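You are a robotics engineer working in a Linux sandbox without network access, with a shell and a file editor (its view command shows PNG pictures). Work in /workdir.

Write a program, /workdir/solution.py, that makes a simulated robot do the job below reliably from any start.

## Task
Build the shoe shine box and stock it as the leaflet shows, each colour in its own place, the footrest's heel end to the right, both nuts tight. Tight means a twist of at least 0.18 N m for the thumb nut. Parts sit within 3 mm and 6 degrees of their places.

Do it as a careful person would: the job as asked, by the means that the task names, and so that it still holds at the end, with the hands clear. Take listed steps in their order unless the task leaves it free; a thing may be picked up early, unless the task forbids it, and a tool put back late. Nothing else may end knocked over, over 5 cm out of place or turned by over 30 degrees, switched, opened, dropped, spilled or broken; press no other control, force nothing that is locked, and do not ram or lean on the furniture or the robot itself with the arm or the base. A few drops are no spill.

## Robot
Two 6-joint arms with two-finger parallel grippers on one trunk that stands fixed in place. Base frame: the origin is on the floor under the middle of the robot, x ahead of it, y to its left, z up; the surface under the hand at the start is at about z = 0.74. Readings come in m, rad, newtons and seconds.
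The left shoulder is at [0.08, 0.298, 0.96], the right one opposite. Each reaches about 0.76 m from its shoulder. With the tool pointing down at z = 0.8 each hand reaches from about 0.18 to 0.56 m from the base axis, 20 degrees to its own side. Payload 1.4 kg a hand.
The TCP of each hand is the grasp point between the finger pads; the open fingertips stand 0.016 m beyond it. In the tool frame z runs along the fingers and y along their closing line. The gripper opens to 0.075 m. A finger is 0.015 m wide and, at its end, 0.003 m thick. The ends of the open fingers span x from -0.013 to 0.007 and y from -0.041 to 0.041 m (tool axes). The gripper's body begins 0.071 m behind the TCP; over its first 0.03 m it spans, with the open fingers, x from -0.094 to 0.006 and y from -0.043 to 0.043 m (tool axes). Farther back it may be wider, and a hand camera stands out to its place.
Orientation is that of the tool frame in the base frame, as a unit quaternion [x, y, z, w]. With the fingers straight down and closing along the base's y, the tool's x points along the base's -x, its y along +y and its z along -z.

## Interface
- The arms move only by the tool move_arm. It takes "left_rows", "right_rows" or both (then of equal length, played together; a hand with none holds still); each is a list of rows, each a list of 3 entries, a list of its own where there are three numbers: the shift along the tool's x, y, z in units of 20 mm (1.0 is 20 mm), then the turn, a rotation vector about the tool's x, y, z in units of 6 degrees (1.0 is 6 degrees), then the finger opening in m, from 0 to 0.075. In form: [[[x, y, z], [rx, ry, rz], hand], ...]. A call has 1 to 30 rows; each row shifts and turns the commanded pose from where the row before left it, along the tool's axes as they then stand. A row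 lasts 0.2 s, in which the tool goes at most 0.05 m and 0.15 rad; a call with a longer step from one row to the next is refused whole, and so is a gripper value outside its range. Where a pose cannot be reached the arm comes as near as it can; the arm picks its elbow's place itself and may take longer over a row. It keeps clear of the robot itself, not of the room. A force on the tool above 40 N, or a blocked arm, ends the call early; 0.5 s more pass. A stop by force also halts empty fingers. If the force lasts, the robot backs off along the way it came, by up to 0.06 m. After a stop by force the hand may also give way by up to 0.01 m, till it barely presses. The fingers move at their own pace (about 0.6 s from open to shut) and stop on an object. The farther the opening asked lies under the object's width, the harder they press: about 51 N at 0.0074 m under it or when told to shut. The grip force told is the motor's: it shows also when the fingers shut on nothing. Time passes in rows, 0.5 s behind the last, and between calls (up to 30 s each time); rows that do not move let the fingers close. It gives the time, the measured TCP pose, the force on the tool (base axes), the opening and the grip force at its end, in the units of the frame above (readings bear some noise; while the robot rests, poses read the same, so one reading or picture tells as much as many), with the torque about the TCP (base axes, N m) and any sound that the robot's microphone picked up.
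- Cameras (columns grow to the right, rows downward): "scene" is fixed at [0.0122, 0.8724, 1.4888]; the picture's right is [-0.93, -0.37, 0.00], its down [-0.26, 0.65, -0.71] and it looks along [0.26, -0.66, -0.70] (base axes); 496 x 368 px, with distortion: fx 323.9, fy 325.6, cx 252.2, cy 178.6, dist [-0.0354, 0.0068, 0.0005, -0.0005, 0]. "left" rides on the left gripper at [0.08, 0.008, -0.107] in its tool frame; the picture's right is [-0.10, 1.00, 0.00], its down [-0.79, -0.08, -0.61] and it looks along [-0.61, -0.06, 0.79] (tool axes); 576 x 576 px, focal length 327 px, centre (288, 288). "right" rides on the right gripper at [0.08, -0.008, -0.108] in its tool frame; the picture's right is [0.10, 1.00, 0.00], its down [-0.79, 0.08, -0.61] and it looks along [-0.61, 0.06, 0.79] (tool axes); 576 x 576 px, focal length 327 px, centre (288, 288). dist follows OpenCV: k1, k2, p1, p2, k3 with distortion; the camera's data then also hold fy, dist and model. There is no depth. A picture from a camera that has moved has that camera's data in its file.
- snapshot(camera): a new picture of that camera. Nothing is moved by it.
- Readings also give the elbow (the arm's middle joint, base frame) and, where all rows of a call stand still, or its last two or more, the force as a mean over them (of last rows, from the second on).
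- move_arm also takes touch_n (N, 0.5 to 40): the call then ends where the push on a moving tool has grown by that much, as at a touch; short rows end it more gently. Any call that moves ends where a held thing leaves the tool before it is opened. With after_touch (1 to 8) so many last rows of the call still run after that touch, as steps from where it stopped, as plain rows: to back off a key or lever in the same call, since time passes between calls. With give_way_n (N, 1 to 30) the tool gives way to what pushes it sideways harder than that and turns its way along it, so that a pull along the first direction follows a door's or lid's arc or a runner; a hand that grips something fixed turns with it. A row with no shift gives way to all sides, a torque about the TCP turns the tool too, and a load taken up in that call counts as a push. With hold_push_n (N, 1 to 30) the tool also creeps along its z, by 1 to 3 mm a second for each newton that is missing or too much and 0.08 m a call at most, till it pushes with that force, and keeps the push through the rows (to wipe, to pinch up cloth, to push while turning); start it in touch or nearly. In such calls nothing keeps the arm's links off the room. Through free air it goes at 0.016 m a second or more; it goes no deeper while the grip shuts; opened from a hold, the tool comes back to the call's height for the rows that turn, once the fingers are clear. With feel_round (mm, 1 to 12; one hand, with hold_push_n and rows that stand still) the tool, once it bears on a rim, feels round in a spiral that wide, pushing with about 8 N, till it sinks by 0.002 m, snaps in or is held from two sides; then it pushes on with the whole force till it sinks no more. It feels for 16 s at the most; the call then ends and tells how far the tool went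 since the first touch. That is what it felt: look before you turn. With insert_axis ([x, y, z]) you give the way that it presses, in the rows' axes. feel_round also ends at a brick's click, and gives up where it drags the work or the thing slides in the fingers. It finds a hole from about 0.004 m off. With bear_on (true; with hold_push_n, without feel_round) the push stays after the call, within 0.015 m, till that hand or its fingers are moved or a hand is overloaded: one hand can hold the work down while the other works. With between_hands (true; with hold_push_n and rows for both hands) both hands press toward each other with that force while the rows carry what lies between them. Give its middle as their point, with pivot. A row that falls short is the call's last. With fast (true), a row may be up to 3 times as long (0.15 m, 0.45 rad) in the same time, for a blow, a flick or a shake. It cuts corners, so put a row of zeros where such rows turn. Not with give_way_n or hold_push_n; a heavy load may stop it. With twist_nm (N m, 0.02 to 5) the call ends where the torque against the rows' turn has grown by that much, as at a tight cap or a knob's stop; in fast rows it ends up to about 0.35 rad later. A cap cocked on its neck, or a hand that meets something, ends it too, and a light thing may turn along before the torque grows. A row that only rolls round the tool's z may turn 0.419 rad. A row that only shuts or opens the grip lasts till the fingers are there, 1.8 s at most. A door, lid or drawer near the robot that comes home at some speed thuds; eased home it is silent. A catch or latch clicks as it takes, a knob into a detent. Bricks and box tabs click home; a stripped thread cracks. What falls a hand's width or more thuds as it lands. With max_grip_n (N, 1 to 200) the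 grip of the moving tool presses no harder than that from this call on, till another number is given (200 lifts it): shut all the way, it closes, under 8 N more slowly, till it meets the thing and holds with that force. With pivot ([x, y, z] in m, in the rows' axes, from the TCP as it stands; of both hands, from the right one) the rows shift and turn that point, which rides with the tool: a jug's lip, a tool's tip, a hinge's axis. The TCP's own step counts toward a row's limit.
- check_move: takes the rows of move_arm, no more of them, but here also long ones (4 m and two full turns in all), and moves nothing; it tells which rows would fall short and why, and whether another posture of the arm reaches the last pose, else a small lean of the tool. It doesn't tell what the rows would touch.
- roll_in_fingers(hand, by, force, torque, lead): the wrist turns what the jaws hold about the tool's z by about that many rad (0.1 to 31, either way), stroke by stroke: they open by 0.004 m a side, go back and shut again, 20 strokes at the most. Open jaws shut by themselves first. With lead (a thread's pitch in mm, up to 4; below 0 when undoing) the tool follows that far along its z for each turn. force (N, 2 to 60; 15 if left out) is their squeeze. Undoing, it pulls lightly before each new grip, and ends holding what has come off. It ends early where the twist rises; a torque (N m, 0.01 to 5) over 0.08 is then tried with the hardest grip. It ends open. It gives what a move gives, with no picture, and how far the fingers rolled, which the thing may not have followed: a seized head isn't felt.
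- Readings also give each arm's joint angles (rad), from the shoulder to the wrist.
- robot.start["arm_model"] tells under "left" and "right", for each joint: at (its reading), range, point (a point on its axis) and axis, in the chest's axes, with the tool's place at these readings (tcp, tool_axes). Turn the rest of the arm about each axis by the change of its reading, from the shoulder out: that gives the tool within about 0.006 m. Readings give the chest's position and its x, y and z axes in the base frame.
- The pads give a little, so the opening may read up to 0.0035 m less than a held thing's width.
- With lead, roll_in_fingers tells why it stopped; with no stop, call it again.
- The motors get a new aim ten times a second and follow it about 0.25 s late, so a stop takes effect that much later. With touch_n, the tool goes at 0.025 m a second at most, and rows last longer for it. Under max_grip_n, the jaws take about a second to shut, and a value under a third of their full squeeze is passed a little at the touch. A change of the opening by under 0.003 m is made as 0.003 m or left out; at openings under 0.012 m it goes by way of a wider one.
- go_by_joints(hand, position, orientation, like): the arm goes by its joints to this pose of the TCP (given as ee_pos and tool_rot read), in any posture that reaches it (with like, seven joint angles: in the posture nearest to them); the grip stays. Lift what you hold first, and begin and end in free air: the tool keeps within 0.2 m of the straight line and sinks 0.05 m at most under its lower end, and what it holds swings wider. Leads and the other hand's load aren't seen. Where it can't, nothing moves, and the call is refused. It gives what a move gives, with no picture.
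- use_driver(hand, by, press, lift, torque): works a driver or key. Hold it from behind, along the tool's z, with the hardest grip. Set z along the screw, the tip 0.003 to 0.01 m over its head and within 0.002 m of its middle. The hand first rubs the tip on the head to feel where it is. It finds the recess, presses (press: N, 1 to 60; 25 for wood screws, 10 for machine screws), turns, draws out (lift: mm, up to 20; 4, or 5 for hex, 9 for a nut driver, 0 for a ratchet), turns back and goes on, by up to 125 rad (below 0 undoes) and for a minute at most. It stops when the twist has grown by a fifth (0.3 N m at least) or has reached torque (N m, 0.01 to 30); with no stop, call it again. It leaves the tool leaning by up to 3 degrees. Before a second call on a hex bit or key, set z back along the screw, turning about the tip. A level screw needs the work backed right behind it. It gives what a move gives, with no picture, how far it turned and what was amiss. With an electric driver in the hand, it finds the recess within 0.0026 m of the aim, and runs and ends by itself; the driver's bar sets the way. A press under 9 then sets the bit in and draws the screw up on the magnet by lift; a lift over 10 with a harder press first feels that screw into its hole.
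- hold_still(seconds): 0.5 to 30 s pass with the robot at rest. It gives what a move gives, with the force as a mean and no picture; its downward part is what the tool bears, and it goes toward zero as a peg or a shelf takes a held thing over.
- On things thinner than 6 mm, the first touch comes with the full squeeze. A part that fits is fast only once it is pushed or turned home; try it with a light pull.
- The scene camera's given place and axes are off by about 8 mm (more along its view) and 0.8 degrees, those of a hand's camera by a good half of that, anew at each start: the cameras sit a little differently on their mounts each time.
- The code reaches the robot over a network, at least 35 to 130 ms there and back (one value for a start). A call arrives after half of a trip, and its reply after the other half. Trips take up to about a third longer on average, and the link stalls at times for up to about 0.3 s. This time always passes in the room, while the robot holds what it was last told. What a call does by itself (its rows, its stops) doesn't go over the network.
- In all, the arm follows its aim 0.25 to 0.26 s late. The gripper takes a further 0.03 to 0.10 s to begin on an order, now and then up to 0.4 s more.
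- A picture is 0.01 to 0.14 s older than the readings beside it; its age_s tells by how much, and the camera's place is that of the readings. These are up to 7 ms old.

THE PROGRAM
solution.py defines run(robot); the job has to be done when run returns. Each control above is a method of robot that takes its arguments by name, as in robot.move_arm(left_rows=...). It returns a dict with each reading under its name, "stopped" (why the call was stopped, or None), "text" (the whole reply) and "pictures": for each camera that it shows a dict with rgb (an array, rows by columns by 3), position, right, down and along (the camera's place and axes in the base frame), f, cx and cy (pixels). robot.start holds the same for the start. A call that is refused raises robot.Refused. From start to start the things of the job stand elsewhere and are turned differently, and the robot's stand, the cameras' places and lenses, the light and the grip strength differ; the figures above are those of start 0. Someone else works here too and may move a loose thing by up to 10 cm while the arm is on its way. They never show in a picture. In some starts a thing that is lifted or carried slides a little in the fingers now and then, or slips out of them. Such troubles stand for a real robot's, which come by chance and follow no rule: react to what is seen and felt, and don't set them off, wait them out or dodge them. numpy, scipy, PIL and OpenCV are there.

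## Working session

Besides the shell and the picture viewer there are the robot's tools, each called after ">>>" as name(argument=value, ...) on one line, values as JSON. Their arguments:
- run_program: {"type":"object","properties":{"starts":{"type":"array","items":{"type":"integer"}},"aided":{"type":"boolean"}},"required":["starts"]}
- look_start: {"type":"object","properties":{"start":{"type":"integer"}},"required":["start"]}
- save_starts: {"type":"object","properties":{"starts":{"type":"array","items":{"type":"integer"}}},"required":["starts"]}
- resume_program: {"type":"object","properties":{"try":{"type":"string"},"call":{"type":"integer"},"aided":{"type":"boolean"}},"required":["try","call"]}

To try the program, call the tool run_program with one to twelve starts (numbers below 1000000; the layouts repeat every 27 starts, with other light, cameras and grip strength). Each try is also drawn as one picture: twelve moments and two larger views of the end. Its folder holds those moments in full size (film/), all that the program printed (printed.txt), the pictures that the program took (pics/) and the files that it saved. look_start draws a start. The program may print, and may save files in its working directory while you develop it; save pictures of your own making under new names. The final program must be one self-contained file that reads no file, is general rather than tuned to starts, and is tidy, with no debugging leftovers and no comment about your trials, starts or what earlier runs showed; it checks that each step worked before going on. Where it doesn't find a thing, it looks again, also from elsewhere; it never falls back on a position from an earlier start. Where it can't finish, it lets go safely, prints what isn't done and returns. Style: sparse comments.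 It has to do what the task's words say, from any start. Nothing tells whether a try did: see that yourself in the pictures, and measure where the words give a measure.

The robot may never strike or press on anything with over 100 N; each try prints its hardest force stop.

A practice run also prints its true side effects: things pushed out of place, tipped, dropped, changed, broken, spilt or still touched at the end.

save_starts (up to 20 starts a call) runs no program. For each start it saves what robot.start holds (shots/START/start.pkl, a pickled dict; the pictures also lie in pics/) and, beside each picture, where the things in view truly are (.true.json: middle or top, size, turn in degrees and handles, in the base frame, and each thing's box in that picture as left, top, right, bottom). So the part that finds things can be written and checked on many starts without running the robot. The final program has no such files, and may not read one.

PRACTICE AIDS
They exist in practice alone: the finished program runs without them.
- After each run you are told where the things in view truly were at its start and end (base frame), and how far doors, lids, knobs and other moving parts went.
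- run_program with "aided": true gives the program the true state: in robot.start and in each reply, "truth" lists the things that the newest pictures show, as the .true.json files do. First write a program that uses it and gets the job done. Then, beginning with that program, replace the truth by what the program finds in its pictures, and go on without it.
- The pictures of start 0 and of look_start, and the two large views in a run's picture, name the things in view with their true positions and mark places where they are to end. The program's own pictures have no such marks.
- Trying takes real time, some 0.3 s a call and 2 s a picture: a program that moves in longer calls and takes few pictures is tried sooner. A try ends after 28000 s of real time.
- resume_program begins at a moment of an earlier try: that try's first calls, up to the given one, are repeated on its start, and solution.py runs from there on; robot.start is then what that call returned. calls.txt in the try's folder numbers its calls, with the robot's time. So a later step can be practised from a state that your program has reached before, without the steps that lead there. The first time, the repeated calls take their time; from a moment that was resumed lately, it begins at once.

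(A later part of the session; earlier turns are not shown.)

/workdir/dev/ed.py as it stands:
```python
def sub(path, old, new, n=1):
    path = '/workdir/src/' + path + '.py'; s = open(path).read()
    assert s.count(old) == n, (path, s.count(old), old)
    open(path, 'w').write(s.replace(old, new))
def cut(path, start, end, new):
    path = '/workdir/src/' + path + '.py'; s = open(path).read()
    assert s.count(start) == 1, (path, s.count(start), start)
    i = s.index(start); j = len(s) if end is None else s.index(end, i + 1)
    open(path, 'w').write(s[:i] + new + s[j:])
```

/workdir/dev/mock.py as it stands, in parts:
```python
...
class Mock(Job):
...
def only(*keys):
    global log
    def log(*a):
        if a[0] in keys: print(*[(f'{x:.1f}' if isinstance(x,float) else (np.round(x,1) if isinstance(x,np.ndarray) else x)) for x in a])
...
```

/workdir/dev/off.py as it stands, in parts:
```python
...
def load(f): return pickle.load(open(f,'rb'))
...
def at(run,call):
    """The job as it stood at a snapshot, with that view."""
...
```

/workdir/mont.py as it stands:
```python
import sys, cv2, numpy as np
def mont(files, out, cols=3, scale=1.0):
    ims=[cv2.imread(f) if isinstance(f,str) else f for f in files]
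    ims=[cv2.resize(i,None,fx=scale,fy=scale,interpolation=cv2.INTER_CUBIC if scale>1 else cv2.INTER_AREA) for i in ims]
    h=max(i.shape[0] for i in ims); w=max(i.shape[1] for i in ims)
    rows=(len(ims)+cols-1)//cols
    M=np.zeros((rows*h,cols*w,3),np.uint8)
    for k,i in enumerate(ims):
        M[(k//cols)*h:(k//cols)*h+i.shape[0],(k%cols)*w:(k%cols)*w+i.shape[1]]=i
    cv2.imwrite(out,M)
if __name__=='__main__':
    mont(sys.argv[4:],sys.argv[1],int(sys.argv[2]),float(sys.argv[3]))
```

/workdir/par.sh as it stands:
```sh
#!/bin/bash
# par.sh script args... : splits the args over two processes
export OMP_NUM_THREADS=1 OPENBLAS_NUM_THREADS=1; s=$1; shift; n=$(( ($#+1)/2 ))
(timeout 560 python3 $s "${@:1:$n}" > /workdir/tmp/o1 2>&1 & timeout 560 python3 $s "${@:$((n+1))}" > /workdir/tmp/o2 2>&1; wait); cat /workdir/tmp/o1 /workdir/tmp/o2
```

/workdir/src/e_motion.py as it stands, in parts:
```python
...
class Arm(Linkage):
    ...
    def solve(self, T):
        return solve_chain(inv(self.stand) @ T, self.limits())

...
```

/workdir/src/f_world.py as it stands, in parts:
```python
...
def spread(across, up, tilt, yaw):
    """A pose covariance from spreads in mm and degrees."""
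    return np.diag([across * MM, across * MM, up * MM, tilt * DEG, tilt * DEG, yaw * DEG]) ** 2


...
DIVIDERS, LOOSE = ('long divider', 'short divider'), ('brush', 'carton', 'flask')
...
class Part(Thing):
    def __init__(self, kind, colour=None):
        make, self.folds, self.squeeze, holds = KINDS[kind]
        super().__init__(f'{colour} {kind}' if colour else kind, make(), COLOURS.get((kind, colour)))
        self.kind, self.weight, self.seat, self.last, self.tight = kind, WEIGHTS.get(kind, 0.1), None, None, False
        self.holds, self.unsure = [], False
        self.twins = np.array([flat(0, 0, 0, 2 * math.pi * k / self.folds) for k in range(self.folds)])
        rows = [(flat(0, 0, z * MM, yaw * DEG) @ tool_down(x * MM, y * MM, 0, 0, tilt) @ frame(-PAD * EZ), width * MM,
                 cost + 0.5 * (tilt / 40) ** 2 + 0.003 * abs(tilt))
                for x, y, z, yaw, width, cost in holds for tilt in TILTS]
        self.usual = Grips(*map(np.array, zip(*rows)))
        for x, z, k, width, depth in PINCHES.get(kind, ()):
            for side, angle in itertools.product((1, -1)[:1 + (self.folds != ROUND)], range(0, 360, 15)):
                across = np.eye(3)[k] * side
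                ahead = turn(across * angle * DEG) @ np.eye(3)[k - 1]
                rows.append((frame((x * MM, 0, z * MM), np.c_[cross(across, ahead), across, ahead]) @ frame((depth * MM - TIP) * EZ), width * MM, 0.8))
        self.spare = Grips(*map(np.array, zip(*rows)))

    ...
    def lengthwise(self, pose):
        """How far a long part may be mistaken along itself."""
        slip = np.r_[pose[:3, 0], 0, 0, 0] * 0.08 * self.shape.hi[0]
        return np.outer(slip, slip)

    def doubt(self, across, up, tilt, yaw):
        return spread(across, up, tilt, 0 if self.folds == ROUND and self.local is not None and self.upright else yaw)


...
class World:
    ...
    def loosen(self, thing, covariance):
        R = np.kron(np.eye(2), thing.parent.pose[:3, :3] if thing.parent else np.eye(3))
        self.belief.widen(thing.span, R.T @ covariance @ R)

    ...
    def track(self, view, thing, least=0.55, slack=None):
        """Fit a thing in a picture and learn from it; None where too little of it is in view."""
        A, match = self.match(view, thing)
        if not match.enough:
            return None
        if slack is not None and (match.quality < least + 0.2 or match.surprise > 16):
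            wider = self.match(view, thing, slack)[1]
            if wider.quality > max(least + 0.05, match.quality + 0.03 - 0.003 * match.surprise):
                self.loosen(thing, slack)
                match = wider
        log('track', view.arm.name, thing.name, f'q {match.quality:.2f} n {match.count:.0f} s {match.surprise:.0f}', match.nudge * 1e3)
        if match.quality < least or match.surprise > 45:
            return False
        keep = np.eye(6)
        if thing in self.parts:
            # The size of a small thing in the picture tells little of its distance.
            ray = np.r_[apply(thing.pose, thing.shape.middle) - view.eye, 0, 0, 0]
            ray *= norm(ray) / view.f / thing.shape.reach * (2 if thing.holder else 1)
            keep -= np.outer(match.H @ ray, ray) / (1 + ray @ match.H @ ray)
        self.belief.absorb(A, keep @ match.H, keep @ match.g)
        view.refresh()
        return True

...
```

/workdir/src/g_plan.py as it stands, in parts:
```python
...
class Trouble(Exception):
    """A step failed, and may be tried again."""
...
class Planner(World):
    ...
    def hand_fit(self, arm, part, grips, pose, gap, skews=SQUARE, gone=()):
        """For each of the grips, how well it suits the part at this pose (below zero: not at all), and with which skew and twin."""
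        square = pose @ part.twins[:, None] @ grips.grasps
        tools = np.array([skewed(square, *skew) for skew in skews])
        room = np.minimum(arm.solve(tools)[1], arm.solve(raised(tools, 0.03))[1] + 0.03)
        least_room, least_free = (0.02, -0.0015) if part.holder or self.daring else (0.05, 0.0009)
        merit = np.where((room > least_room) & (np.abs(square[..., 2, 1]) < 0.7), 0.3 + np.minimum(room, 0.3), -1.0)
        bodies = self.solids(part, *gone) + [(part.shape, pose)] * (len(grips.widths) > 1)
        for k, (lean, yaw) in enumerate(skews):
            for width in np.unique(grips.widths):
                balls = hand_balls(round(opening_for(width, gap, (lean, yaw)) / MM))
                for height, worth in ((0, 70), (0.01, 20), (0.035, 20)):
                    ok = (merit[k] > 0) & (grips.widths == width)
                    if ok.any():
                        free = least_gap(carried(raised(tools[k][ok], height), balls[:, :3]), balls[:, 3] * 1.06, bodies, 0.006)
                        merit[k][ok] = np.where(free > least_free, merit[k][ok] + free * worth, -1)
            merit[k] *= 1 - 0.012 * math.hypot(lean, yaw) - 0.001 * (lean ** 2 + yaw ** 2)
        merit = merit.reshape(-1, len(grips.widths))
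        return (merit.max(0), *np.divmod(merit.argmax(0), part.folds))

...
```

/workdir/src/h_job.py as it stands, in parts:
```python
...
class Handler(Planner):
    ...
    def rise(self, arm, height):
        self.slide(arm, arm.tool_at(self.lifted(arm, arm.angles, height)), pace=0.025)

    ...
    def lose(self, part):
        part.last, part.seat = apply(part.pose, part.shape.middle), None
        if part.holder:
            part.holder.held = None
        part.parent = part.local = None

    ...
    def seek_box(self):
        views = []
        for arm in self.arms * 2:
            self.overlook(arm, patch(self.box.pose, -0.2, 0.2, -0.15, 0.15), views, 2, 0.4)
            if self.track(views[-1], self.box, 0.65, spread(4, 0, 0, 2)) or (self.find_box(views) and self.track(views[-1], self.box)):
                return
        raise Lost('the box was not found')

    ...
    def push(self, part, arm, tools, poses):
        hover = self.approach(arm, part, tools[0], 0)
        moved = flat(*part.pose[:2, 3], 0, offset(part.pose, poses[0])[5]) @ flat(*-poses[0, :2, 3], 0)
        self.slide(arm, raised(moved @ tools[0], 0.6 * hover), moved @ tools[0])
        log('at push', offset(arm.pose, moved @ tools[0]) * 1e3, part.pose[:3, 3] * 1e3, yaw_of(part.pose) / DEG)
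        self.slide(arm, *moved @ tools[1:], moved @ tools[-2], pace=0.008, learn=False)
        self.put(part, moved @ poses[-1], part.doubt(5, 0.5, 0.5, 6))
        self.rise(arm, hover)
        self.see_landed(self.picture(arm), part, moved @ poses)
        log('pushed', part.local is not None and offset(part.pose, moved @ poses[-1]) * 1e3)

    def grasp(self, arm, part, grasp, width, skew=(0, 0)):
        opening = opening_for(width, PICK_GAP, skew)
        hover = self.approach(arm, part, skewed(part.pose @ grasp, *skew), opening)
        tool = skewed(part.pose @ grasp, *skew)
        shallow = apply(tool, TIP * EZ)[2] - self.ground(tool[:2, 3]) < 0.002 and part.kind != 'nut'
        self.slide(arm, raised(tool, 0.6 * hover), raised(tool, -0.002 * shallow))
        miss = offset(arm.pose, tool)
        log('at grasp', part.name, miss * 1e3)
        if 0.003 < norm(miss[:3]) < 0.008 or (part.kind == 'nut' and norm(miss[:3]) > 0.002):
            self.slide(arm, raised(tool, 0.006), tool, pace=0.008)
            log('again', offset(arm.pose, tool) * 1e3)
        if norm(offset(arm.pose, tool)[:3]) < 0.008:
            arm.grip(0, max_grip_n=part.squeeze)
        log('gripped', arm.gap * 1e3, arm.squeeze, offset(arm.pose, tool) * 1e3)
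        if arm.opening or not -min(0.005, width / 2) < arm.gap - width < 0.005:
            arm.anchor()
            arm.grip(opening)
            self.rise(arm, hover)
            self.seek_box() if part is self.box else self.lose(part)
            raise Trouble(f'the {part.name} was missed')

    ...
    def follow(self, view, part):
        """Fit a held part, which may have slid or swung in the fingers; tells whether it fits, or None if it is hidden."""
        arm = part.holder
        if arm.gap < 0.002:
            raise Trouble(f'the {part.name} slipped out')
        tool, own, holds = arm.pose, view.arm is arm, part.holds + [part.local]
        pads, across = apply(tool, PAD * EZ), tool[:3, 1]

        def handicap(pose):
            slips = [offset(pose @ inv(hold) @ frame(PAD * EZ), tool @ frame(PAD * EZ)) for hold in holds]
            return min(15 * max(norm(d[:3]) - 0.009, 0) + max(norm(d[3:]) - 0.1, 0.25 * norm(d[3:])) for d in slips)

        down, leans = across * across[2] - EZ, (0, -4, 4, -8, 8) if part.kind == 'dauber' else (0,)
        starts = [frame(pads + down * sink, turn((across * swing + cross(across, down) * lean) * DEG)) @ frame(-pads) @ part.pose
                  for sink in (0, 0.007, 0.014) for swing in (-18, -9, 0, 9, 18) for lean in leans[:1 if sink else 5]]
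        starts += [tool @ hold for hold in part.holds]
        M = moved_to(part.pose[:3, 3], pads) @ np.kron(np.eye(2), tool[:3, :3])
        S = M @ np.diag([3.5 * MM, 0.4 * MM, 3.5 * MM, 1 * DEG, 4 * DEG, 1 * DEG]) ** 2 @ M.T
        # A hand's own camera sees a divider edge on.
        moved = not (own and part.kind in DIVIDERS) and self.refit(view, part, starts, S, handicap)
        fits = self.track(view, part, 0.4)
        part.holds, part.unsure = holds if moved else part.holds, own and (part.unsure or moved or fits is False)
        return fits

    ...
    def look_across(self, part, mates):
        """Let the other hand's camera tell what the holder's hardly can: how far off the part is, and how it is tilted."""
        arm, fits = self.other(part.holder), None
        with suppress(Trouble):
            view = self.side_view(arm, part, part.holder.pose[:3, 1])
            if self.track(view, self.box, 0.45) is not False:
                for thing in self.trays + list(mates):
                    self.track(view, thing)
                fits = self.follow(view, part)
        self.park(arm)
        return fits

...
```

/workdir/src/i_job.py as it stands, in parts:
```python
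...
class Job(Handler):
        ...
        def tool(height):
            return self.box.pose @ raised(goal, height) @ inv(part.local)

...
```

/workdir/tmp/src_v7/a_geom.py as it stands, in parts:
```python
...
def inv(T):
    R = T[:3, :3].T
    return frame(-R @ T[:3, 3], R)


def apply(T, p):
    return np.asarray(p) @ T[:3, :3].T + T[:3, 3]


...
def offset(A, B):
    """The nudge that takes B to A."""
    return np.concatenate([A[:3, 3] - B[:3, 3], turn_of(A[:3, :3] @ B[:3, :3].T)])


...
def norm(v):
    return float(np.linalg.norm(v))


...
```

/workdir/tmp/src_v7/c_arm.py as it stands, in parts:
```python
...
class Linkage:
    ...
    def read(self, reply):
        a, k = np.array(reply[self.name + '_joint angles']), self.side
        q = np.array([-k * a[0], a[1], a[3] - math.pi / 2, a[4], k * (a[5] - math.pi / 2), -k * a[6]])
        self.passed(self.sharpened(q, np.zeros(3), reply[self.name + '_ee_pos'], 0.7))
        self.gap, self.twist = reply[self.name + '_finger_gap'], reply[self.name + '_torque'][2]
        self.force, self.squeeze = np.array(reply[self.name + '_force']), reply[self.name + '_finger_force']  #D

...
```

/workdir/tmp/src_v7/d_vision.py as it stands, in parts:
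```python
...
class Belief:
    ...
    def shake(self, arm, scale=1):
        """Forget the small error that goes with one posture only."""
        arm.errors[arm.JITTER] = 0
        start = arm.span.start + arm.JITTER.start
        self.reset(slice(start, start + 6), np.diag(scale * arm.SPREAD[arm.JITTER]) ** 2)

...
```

```bash
cd /workdir; export OMP_NUM_THREADS=1 OPENBLAS_NUM_THREADS=1; cat > tmp/e.py <<'E'
exec(open('/workdir/dev/ed.py').read())
sub('f_world','''        if slack is not None and (match.quality < least + 0.2 or match.surprise > 16):
            wider = self.match(view, thing, slack)[1]
            if wider.quality > max(least + 0.05, match.quality + 0.03 - 0.003 * match.surprise):
                self.loosen(thing, slack)
                match = wider
''','''        for extra, bar in () if slack is None else ((slack, least + 0.05), (slack + thing.doubt(8, 0, 0, 1), 0.72)):
            if match.quality < least + 0.2 or match.surprise > 16:
                wider = self.match(view, thing, extra)[1]
                if wider.quality > max(bar, match.quality + 0.03 - 0.003 * match.surprise):
                    self.loosen(thing, extra)
                    match = wider
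''')
sub('h_job','''            if self.track(view, self.box, 0.45) is not False:
                for thing in self.trays + list(mates):''','''            if (seen := self.track(view, self.box, 0.7)) is False:
                self.belief.shake(arm, 20)
                seen = self.track(view, self.box, 0.5)
            if seen is not False:
                for thing in self.trays + list(mates):''')
sub('h_job','''        shallow = apply(''','''        if arm.solve(tool)[1] < 0.005:
            raise Trouble(f'the {part.name} is too far off for this grasp')
        shallow = apply(''')
sub('h_job','''            self.rise(arm, hover)
            self.seek_box() if part is self.box else self.lose(part)
            raise Trouble(f'the {part.name} was missed')''','''            self.rise(arm, hover)
            part.misses.append(tool[:3, 3])
            self.seek_box() if part is self.box else self.lose(part)
            raise Trouble(f'the {part.name} was missed')''')
sub('f_world','''self.holds, self.unsure = [], False''','''self.holds, self.misses, self.unsure = [], [], False''')
sub('g_plan','''        merit = merit.reshape(-1, len(grips.widths))
''','''        for miss in part.misses:
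            merit[np.linalg.norm(tools[..., :3, 3] - miss, axis=-1) < 0.012] *= 0.6
        merit = merit.reshape(-1, len(grips.widths))
''')
E
python3 tmp/e.py; echo "Part.misses=[]" >> dev/off.py; cat > tmp/k7.py <<'E'
exec(open('/workdir/dev/off.py').read())
for run,c in (('031_start89',62),('031_start89',290),('031_start94',87),('031_start89',786),('031_start89',797),('031_start89',807),('031_start89',885)):
    job,v=at(run,c); p=job.left.held; p.holds=[p.local]; print(run,c); b=inv(job.box.pose)@p.pose
    if (seen := job.track(v, job.box, 0.7)) is False:
        job.belief.shake(v.arm, 20); seen=job.track(v, job.box, 0.5)
    job.follow(v,p); print('   change',offset(inv(job.box.pose)@p.pose,b)*1e3)
for c in (195,207,257,265,309,764):
    job,v=at('031_start89',c); job.track(v,job.box,.45,spread(2,0,0,1))
E
python3 tmp/k7.py | cut -c1-130
```

```text
031_start89 62
track right box q 0.41 n 451 s 6 [-0.9  1.2  0.2  2.6  0.7  0.4]
track right box q 0.91 n 451 s 5 [-6.3  1.4  0.8  2.6 -1.2 -3.2]
track right long divider q 0.52 n 240 s 1 [ 0.1  0.3  0.5 -1.6 -0.7  0.2]
   change [-0.28  0.04  0.45  0.03 -1.61  0.26]
031_start89 290
track right box q 0.43 n 477 s 20 [-1.5  2.1  0.7  1.1  1.8  0.6]
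track right box q 0.89 n 465 s 27 [-12.9   2.2   0.4  -1.4   3.2  -1.9]
track right short divider q 0.78 n 125 s 3 [-0.8 -0.2  0.5 -0.2  0.4 -0.2]
   change [ 0.02 -0.67  0.49 -0.59  0.25  0.19]
031_start94 87
track right box q 0.24 n 504 s 14 [-1.1  1.8  1.5  4.1  0.9  0.8]
track right box q 0.91 n 487 s 2 [-6.8  6.7 -0.   0.1 -0.3 19.1]
track right short divider q 0.75 n 134 s 2 [-0.5  0.1  0.6 -0.5  2.9 -0.4]
   change [-0.04 -0.53  0.71 -1.84 -0.21 -0.33]
031_start89 786
track right box q 0.47 n 294 s 11 [-0.7  1.7  1.2  2.2 -0.3  2.1]
track right box q 0.66 n 278 s 12 [-16.3   3.   -1.3 -10.7  16.6   6.4]
REFIT upright q 0.63 -> 0.77 [-3.3  1.6 -0.5 19.  13.3 -8.2]
track right upright q 0.78 n 112 s 0 [ 0.2 -0.   0.   3.8 -4.  -3.8]
   change [ -1.85  -3.08  -0.51 -10.23  23.12 -10.76]
031_start89 797
track right box q 0.43 n 320 s 9 [-0.9  1.5  1.   2.   0.5  1.4]
track right box q 0.71 n 281 s 7 [-17.3   4.   -1.4  -6.5  26.8   5.1]
track right upright q 0.82 n 101 s 12 [ -1.1  -0.3   2.1  -2.5 -20.2   0.3]
   change [-0.09 -1.1   1.23 15.15 -0.4   0.59]
031_start89 807
track right box q 0.50 n 318 s 6 [ 0.3  1.   1.1  1.8 -1.3  1.6]
track right box q 0.78 n 258 s 2 [-7.4  1.4  0.4 -1.5  4.5  6.7]
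track right upright q 0.76 n 102 s 9 [-2.7 -0.1  1.8 -2.2  8.1 -0.7]
   change [-0.13 -2.68  1.29 -6.63  0.34 -0.4 ]
031_start89 885
track right box q 0.48 n 352 s 12 [ 0.   1.7  1.5  2.9 -0.1 -0.6]
track right box q 0.67 n 332 s 11 [-16.4   3.4  -0.2  -2.6  18.5   4.2]
track right upright q 0.63 n 102 s 15 [-2.9 -1.   1.1  3.4 -5.8 -2.5]
   change [-0.07 -2.48  1.    0.23  0.34 -0.05]
track left box q 0.96 n 646 s 5 [-10.6   2.7  -0.7   2.1   2.   -2. ]
track left box q 0.93 n 415 s 3 [11.6 -1.7  0.3  0.1 -1.5 -1.8]
track left box q 0.92 n 523 s 20 [16.8 -2.4  1.2 -0.6 -4.2 -1.1]
track left box q 0.92 n 530 s 18 [16.5 -3.7  1.1 -4.3 -2.1 -0.4]
track left box q 0.89 n 276 s 6 [-14.5   4.   -0.7   1.6   1.7   1.2]
track left box q 0.75 n 93 s 8 [10.5 -4.2  0.9 -2.3 -2.  -5. ]
```

```bash
cd /workdir; export OMP_NUM_THREADS=1 OPENBLAS_NUM_THREADS=1; cat > tmp/k8.py <<'E'
exec(open('/workdir/dev/off.py').read())
for run,c in (('031_start89',62),('031_start89',79),('031_start89',97)):
    job,v=at(run,c); p=job.left.held; p.holds=[p.local]; print(run,c); b=inv(job.box.pose)@p.pose
    if (seen := job.track(v, job.box, 0.7)) is False:
        job.belief.shake(v.arm, 20); seen=job.track(v, job.box, 0.5)
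    for k in (0,1,2):
        m=job.match(v,p,spread(1,1,1,1)+k*k*p.lengthwise(p.pose))[1]; print(k,m.quality,m.nudge*1e3)
    job.follow(v,p); print('   change',offset(inv(job.box.pose)@p.pose,b)*1e3)
job,v=at('031_start89',52)
for t in job.trays[:1]+[p for p in job.parts if p.kind=='long divider']:
    for S in (0,spread(2,0,0,.5),spread(8,0,0,1)):
        m=job.match(v,t,S)[1]; print(t.name,round(m.quality,2),m.count,m.nudge*1e3)
E
python3 tmp/k8.py | cut -c1-130
```

```text
031_start89 62
track right box q 0.41 n 451 s 6 [-0.9  1.2  0.2  2.6  0.7  0.4]
track right box q 0.91 n 451 s 5 [-6.3  1.4  0.8  2.6 -1.2 -3.2]
0 0.5473148419615784 [  0.48   0.22   0.48   3.06 -23.59   7.48]
1 0.836362886354917 [  0.43 -17.21   0.3   -1.87 -17.85  -0.43]
2 0.8365624487933986 [  0.43 -17.21   0.3   -1.88 -18.06  -0.44]
track right long divider q 0.52 n 240 s 1 [ 0.1  0.3  0.5 -1.6 -0.7  0.2]
   change [-0.28  0.04  0.45  0.03 -1.61  0.26]
031_start89 79
track right box q 0.76 n 591 s 84 [-3.9  2.  -0.   6.7  3.  -0.4]
track right box q 0.91 n 599 s 4 [-5.   1.6  0.9  4.1  0.6 -5.5]
0 0.5627983364642399 [  1.57   1.72   2.12 -53.89  -0.72  33.67]
1 0.8213454846658117 [  0.7  -19.55   4.06 -66.55  -8.01  14.24]
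2 0.8234811568044513 [  0.7  -19.55   4.06 -66.55  -8.28  14.33]
REFIT long divider q 0.40 -> 0.82 [  0.2 -19.5   4.4 -71.2  -9.9   8. ]
track right long divider q 0.83 n 240 s 0 [ 0.1 -0.1 -0.   1.8 -2.1  2.6]
   change [ 19.58   0.48   4.41  12.65 -69.16  10.74]
031_start89 97
track right box q 0.66 n 453 s 72 [-3.5  2.   0.4  5.3  1.8 -0.7]
track right box q 0.86 n 449 s 4 [-4.5  1.9  1.3  2.8 -1.2 -4.2]
0 0.5977136994862702 [  2.63  -1.05   2.29 -69.65  -4.73  24.29]
1 0.6101018169800108 [  0.11 -19.17   3.35 -57.37   4.36   6.24]
2 0.7497036954545159 [  1.05 -19.53   4.84 -75.11  -6.25  14.45]
REFIT long divider q 0.38 -> 0.62 [  0.5   0.2   3.9 -91.6 -28.8  -3.8]
track right long divider q 0.61 n 237 s 0 [ 0.1 -0.3  0.  -1.3 -4.  -1.5]
   change [  0.11   0.58   3.92  33.72 -92.51  -5.53]
parts tray 0.44 116.79999999999998 [ 0.79 -1.29  1.93 -0.76 -4.27 -5.55]
parts tray 0.49 117.99999999999997 [ 0.6  -1.32  1.86  0.06 -4.63 -9.98]
parts tray 0.81 113.19999999999999 [15.61 -3.21  2.51  0.45 -7.58 -6.21]
long divider 0.82 206.39999999999998 [ -0.97  -1.66   0.27 -25.62   8.14  -5.38]
long divider 0.82 206.99999999999997 [ -0.48  -1.69   0.98 -27.62  -5.5   -4.91]
long divider 0.87 216.29999999999998 [ 17.73  -4.06   0.74 -27.23  -1.79  -4.95]
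```

```bash
cd /workdir; export OMP_NUM_THREADS=1 OPENBLAS_NUM_THREADS=1; cat > tmp/e.py <<'E'
exec(open('/workdir/dev/ed.py').read())
sub('h_job','''        # A hand's own camera sees a divider edge on.
''','''        # A hand's own camera sees a divider edge on.
        S += 2 * part.lengthwise(part.pose) * (part.kind in DIVIDERS)
''')
E
python3 tmp/e.py; python3 tmp/k8.py | grep -E "REFIT|change" | cut -c1-130; cat > tmp/k9.py <<'E'
exec(open('/workdir/dev/mock.py').read())
only('REFIT')
import re
for run in sys.argv[1:]:
    t=open(f'/workdir/runs/{run}/log.txt').read(); out=[]
    for c in sorted({int(m[1]) for m in re.finditer(r'\[(\d+)\] track right (long|short) divider',t)})[:6]:
        try: job,v=at(run,c)
        except ValueError: continue
        p=job.left.held
        if not p: continue
        p.holds=[p.local]; b=inv(job.box.pose)@p.pose; two=''
        if (seen := job.track(v, job.box, 0.7)) is False:
            job.belief.shake(v.arm, 20); seen=job.track(v, job.box, 0.5); two='*'
        job.follow(v,p); out.append(f'{c}{two}:{norm(offset(inv(job.box.pose)@p.pose,b)[:3])*1e3:.1f}')
    print(run,*out)
E
timeout 500 ./par.sh tmp/k9.py $(ls runs | grep -E '^03[01]') | cut -c1-130
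```

```text
REFIT long divider q 0.52 -> 0.84 [  0.4 -17.2   0.3  -1.9 -19.   -0.4]
   change [17.26  0.6   0.35 21.92 -0.93  0.61]
REFIT long divider q 0.40 -> 0.83 [  0.2 -19.6   4.5 -69.9 -11.7   9.8]
   change [ 19.6    0.41   4.47  14.33 -68.92  11.23]
REFIT long divider q 0.38 -> 0.85 [  0.6 -19.7   5.3 -82.3 -23.1   9.6]
   change [ 19.75   0.86   5.32  26.34 -80.54  11.87]
030_start101 62:0.7 86:1.1 117:0.3
030_start102 60:0.6 89:0.3 120:0.5
030_start104 64:0.1 98:0.8 133:0.8
REFIT short divider q 0.71 -> 0.85 [  0.4  -0.1  -1.1  -5.3 -22.5   4.8]
030_start105 63:0.4 96:1.1 124:0.6
030_start81 62:0.3 92:0.6 122:2.4
030_start86 62:0.4 90:0.1 117:0.5
030_start88 61:0.9 86:0.5 113:0.3
030_start90 107:0.2 134:1.3 160:1.7
REFIT long divider q 0.46 -> 0.88 [  0.7   0.2 -13.8  -5.2 -24.9   1.6]
030_start92 63:13.9 97:0.9 123:4.6
030_start93 63:0.2 89:0.3 138:1.1
030_start95 64:0.5 99:0.1 133:0.7
030_start98 64:0.4 95:0.1 123:1.2
031_start100
031_start103 61:0.2 91:1.4 147:1.8
031_start106 63:0.2 94:0.4 125:0.4
031_start107 76:0.6 104:0.6 132:0.2
031_start82 62:0.6 87:1.4 133:0.5
031_start83 61:0.3 89:0.7 122:0.3
031_start84 63:0.2 91:0.9 140:0.1
031_start87 62:0.4 103:0.6 136:0.5
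031_start89 234:1.0 325:0.6
031_start94 63:0.1
REFIT long divider q 0.50 -> 0.85 [ -0.1   0.1 -10.1 -24.4   0.2   6.1]
REFIT short divider q 0.48 -> 0.89 [ -4.5  -0.5   8.3 -22.7  98.1  -0.8]
031_start97 65:10.1 98:1.7 125:9.6
REFIT short divider q 0.66 -> 0.87 [-0.2  0.2 -2.  -5.7 59.2 -5.7]
031_start99 107:0.4 135:0.6 161:2.1
```

```bash
cd /workdir; export OMP_NUM_THREADS=1 OPENBLAS_NUM_THREADS=1; timeout 280 python3 dev/mock.py 031_start94 | cut -c1-150; ls -d runs/*_start4 runs/*_start31 runs/*_start58 runs/*_start85 2>/dev/null; cat dev/top2.py | head -30; python3 - <<'E'
import json,glob,numpy as np
for L in range(27):
    tr=json.load(open(f'/workdir/shots/{L}/pics/000_scene.true.json'))['things']
    for t in tr:
        c=np.array(t['centre']); r=min(np.hypot(*(c[:2]-(0.06,s*0.3))) for s in(1,-1))
        if r>0.68 and 'leaf' not in t['name']: print(L,t['name'],c,t['size'],t['yaw'],round(r,3))
E
```

```text
031_start94
stroke left 19 0.0
stroke right 19 0.0
558 calls 923 s 18 cpu
runs/021_start4
runs/022_start4
runs/023_start4
runs/024_start4
runs/026_start4
exec(open('/workdir/dev/mock.py').read())
def top(job,label,extra=()):
    im=np.full((400,400,3),255,np.uint8); a=job.right.stand[:2,3]
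    px=lambda p:np.rint(np.c_[200-(p[:,1]-a[1]-.02)*750,400-(p[:,0]-.36)*750]).astype(np.int32)
    for t in job.known():
        for h in t.shape.hulls:
            c=(200,0,0) if t.name=='blue carton' else (0,150,0) if t.name=='green carton' else (0,0,200) if t.name=='flask' else (90,90,90)
            cv2.polylines(im,[cv2.convexHull(px(apply(t.pose,h)))],True,c,1,cv2.LINE_AA)
    for sh,T in extra:
        for h in sh.hulls: cv2.polylines(im,[cv2.convexHull(px(apply(T,h)))],True,(0,160,255),1,cv2.LINE_AA)
    for r in (.6,.7,.775): cv2.circle(im,tuple(px(a[None])[0].tolist()),int(r*750),(200,200,200),1,cv2.LINE_AA)
    cv2.putText(im,label,(5,18),0,.6,(0,0,0),2); return im
if sys.argv[0].endswith('top2.py'):
    L=layouts(); ims=[]
    for l in map(int,sys.argv[1:]):
        job=fresh(restore(f'/workdir/runs/{L[l]}/box.pk')); ims.append(top(job,str(l)))
        print(l,[(p.name[:5],round(norm((p.pose[:3,3]-job.right.stand[:3,3])[:2]),3),round(wrap(yaw_of(p.pose)-math.atan2(*(p.pose[:3,3]-job.right.stand[:3,3])[1::-1]),math.pi)/DEG)) for p in job.parts if p.kind in('carton','flask')])
    mont(ims,'/workdir/tmp/a.png',4,1)
```

```bash
cd /workdir && cat mk.sh && ls src dev && wc -l src/*.py && cat dev/head.py dev/full.py
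```

```text
#!/bin/sh
cd /workdir; cat src/[a-z]_*.py dev/head.py "$@" > solution.py; python3 -m py_compile solution.py && wc -l solution.py
dev:
base0.py
boxfit.py
c1.py
c2.py
c3.py
d1.py
d2.py
drop.py
e1.py
ed.py
finder.py
fitlib.py
full.py
head.py
kin0.py
lab.py
lab2.py
leads.py
lie.py
look.py
meet.py
mock.py
modes.py
off.py
p1.py
p2.py
parts0.py
pl.py
plans.py
refits.py
replay.py
s1.py
stats.py
surv.py
surv0.py
surv1.py
t0.py
t1.py
t2.py
t3.py
t4.py
top.py
top2.py
truth.py
tv.py
x1.py
x2.py
x3.py
x4.py
x5.py
x6.py
x7.py

src:
a_geom.py
b_parts.py
c_arm.py
d_vision.py
e_motion.py
f_world.py
g_plan.py
h_job.py
i_job.py
z_run.py
   266 src/a_geom.py
   240 src/b_parts.py
   152 src/c_arm.py
   363 src/d_vision.py
   138 src/e_motion.py
   472 src/f_world.py
   430 src/g_plan.py
   335 src/h_job.py
   354 src/i_job.py
    11 src/z_run.py
  2761 total


import pickle, time, os, sys, json
np.set_printoptions(precision=1, suppress=True, linewidth=200)
LOG = open('log.txt', 'w'); T0 = time.time(); CALLS = [0, 0.0]
def log(*a):
    print(f'[{CALLS[0]}]', *[(f'{x:.1f}' if isinstance(x, float) else (np.round(x, 1) if isinstance(x, np.ndarray) else x)) for x in a], file=LOG, flush=True)
class Spy:
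    def __init__(s, robot): s.r = robot; s.start = robot.start; s.Refused = robot.Refused; s.truth = robot.start.get('truth'); s.last = None
    def __getattr__(s, name):
        f = getattr(s.r, name)
        def g(**k):
            CALLS[0] += 1
            out = f(**k)
            if out.get('truth'): s.truth = out['truth']
            if name != 'snapshot':
                s.last = out
                extra = [l for l in out['text'].split('\n') if l and not re.match(r'(clock|left_|right_|chest|truth|\w+ joints allow)', l)]
                if extra: log('  said', name, ' | '.join(extra)[:330])
            return out
        return g
class Pk(pickle.Pickler):
    def persistent_id(s, o):
        if isinstance(o, Spy): return 'robot'
        if isinstance(o, type) and globals().get(o.__name__) is o and o.__module__ == Spy.__module__: return o.__name__
def save(name, obj):
    with open(name + '.pk', 'wb') as f: Pk(f).dump((CALLS[0], obj))
    log('saved', name, f'{time.time() - T0:.0f}s cpu {time.process_time():.0f}s')
def restore(path, robot):
    u = pickle.Unpickler(open(path, 'rb'))
    class U(pickle.Unpickler):
        def persistent_load(s, k): return robot if k == 'robot' else globals()[k]
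    CALLS[0], obj = U(open(path, 'rb')).load()
    return obj
def _lean(s):
    return {k: v for k, v in s.__dict__.items() if k not in ('light', 'edge_distance', 'cells', 'open_air')}
def _fat(s, d):
    s.__dict__.update(d); s.light = cv2.GaussianBlur(LINEAR[s.rgb], (0, 0), 0.7)
View.__getstate__, View.__setstate__ = _lean, _fat
import re, traceback
def excuse():
    e = sys.exc_info()[1]
    return str(e) if isinstance(e, Trouble) else traceback.format_exc()
STATES = open('states.pk', 'wb')
_picture = World.picture
def _pictured(s, arm, *a, **k):
    v = _picture(s, arm, *a, **k)
    all_ = s.arms + s.things
    pickle.dump((CALLS[0], arm.name, [(x.q, x.slack, x.errors.copy(), x.gap, x.opening) for x in s.arms],
                 [(t.name, t.colour, t.local, None if t.parent is None else all_.index(t.parent), getattr(t, 'seat', None)) for t in s.things], s.belief.P), STATES); STATES.flush()
    return v
World.picture = _pictured
import threading
def watchdog(seconds):
    t = threading.Timer(seconds, lambda: (log('WATCHDOG'), os._exit(1))); t.daemon = True; t.start()
_run = run
def run(robot):
    watchdog(9000)
    _run(Spy(robot)); print(CALLS[0], 'calls', f'{time.time() - T0:.0f}s')
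```

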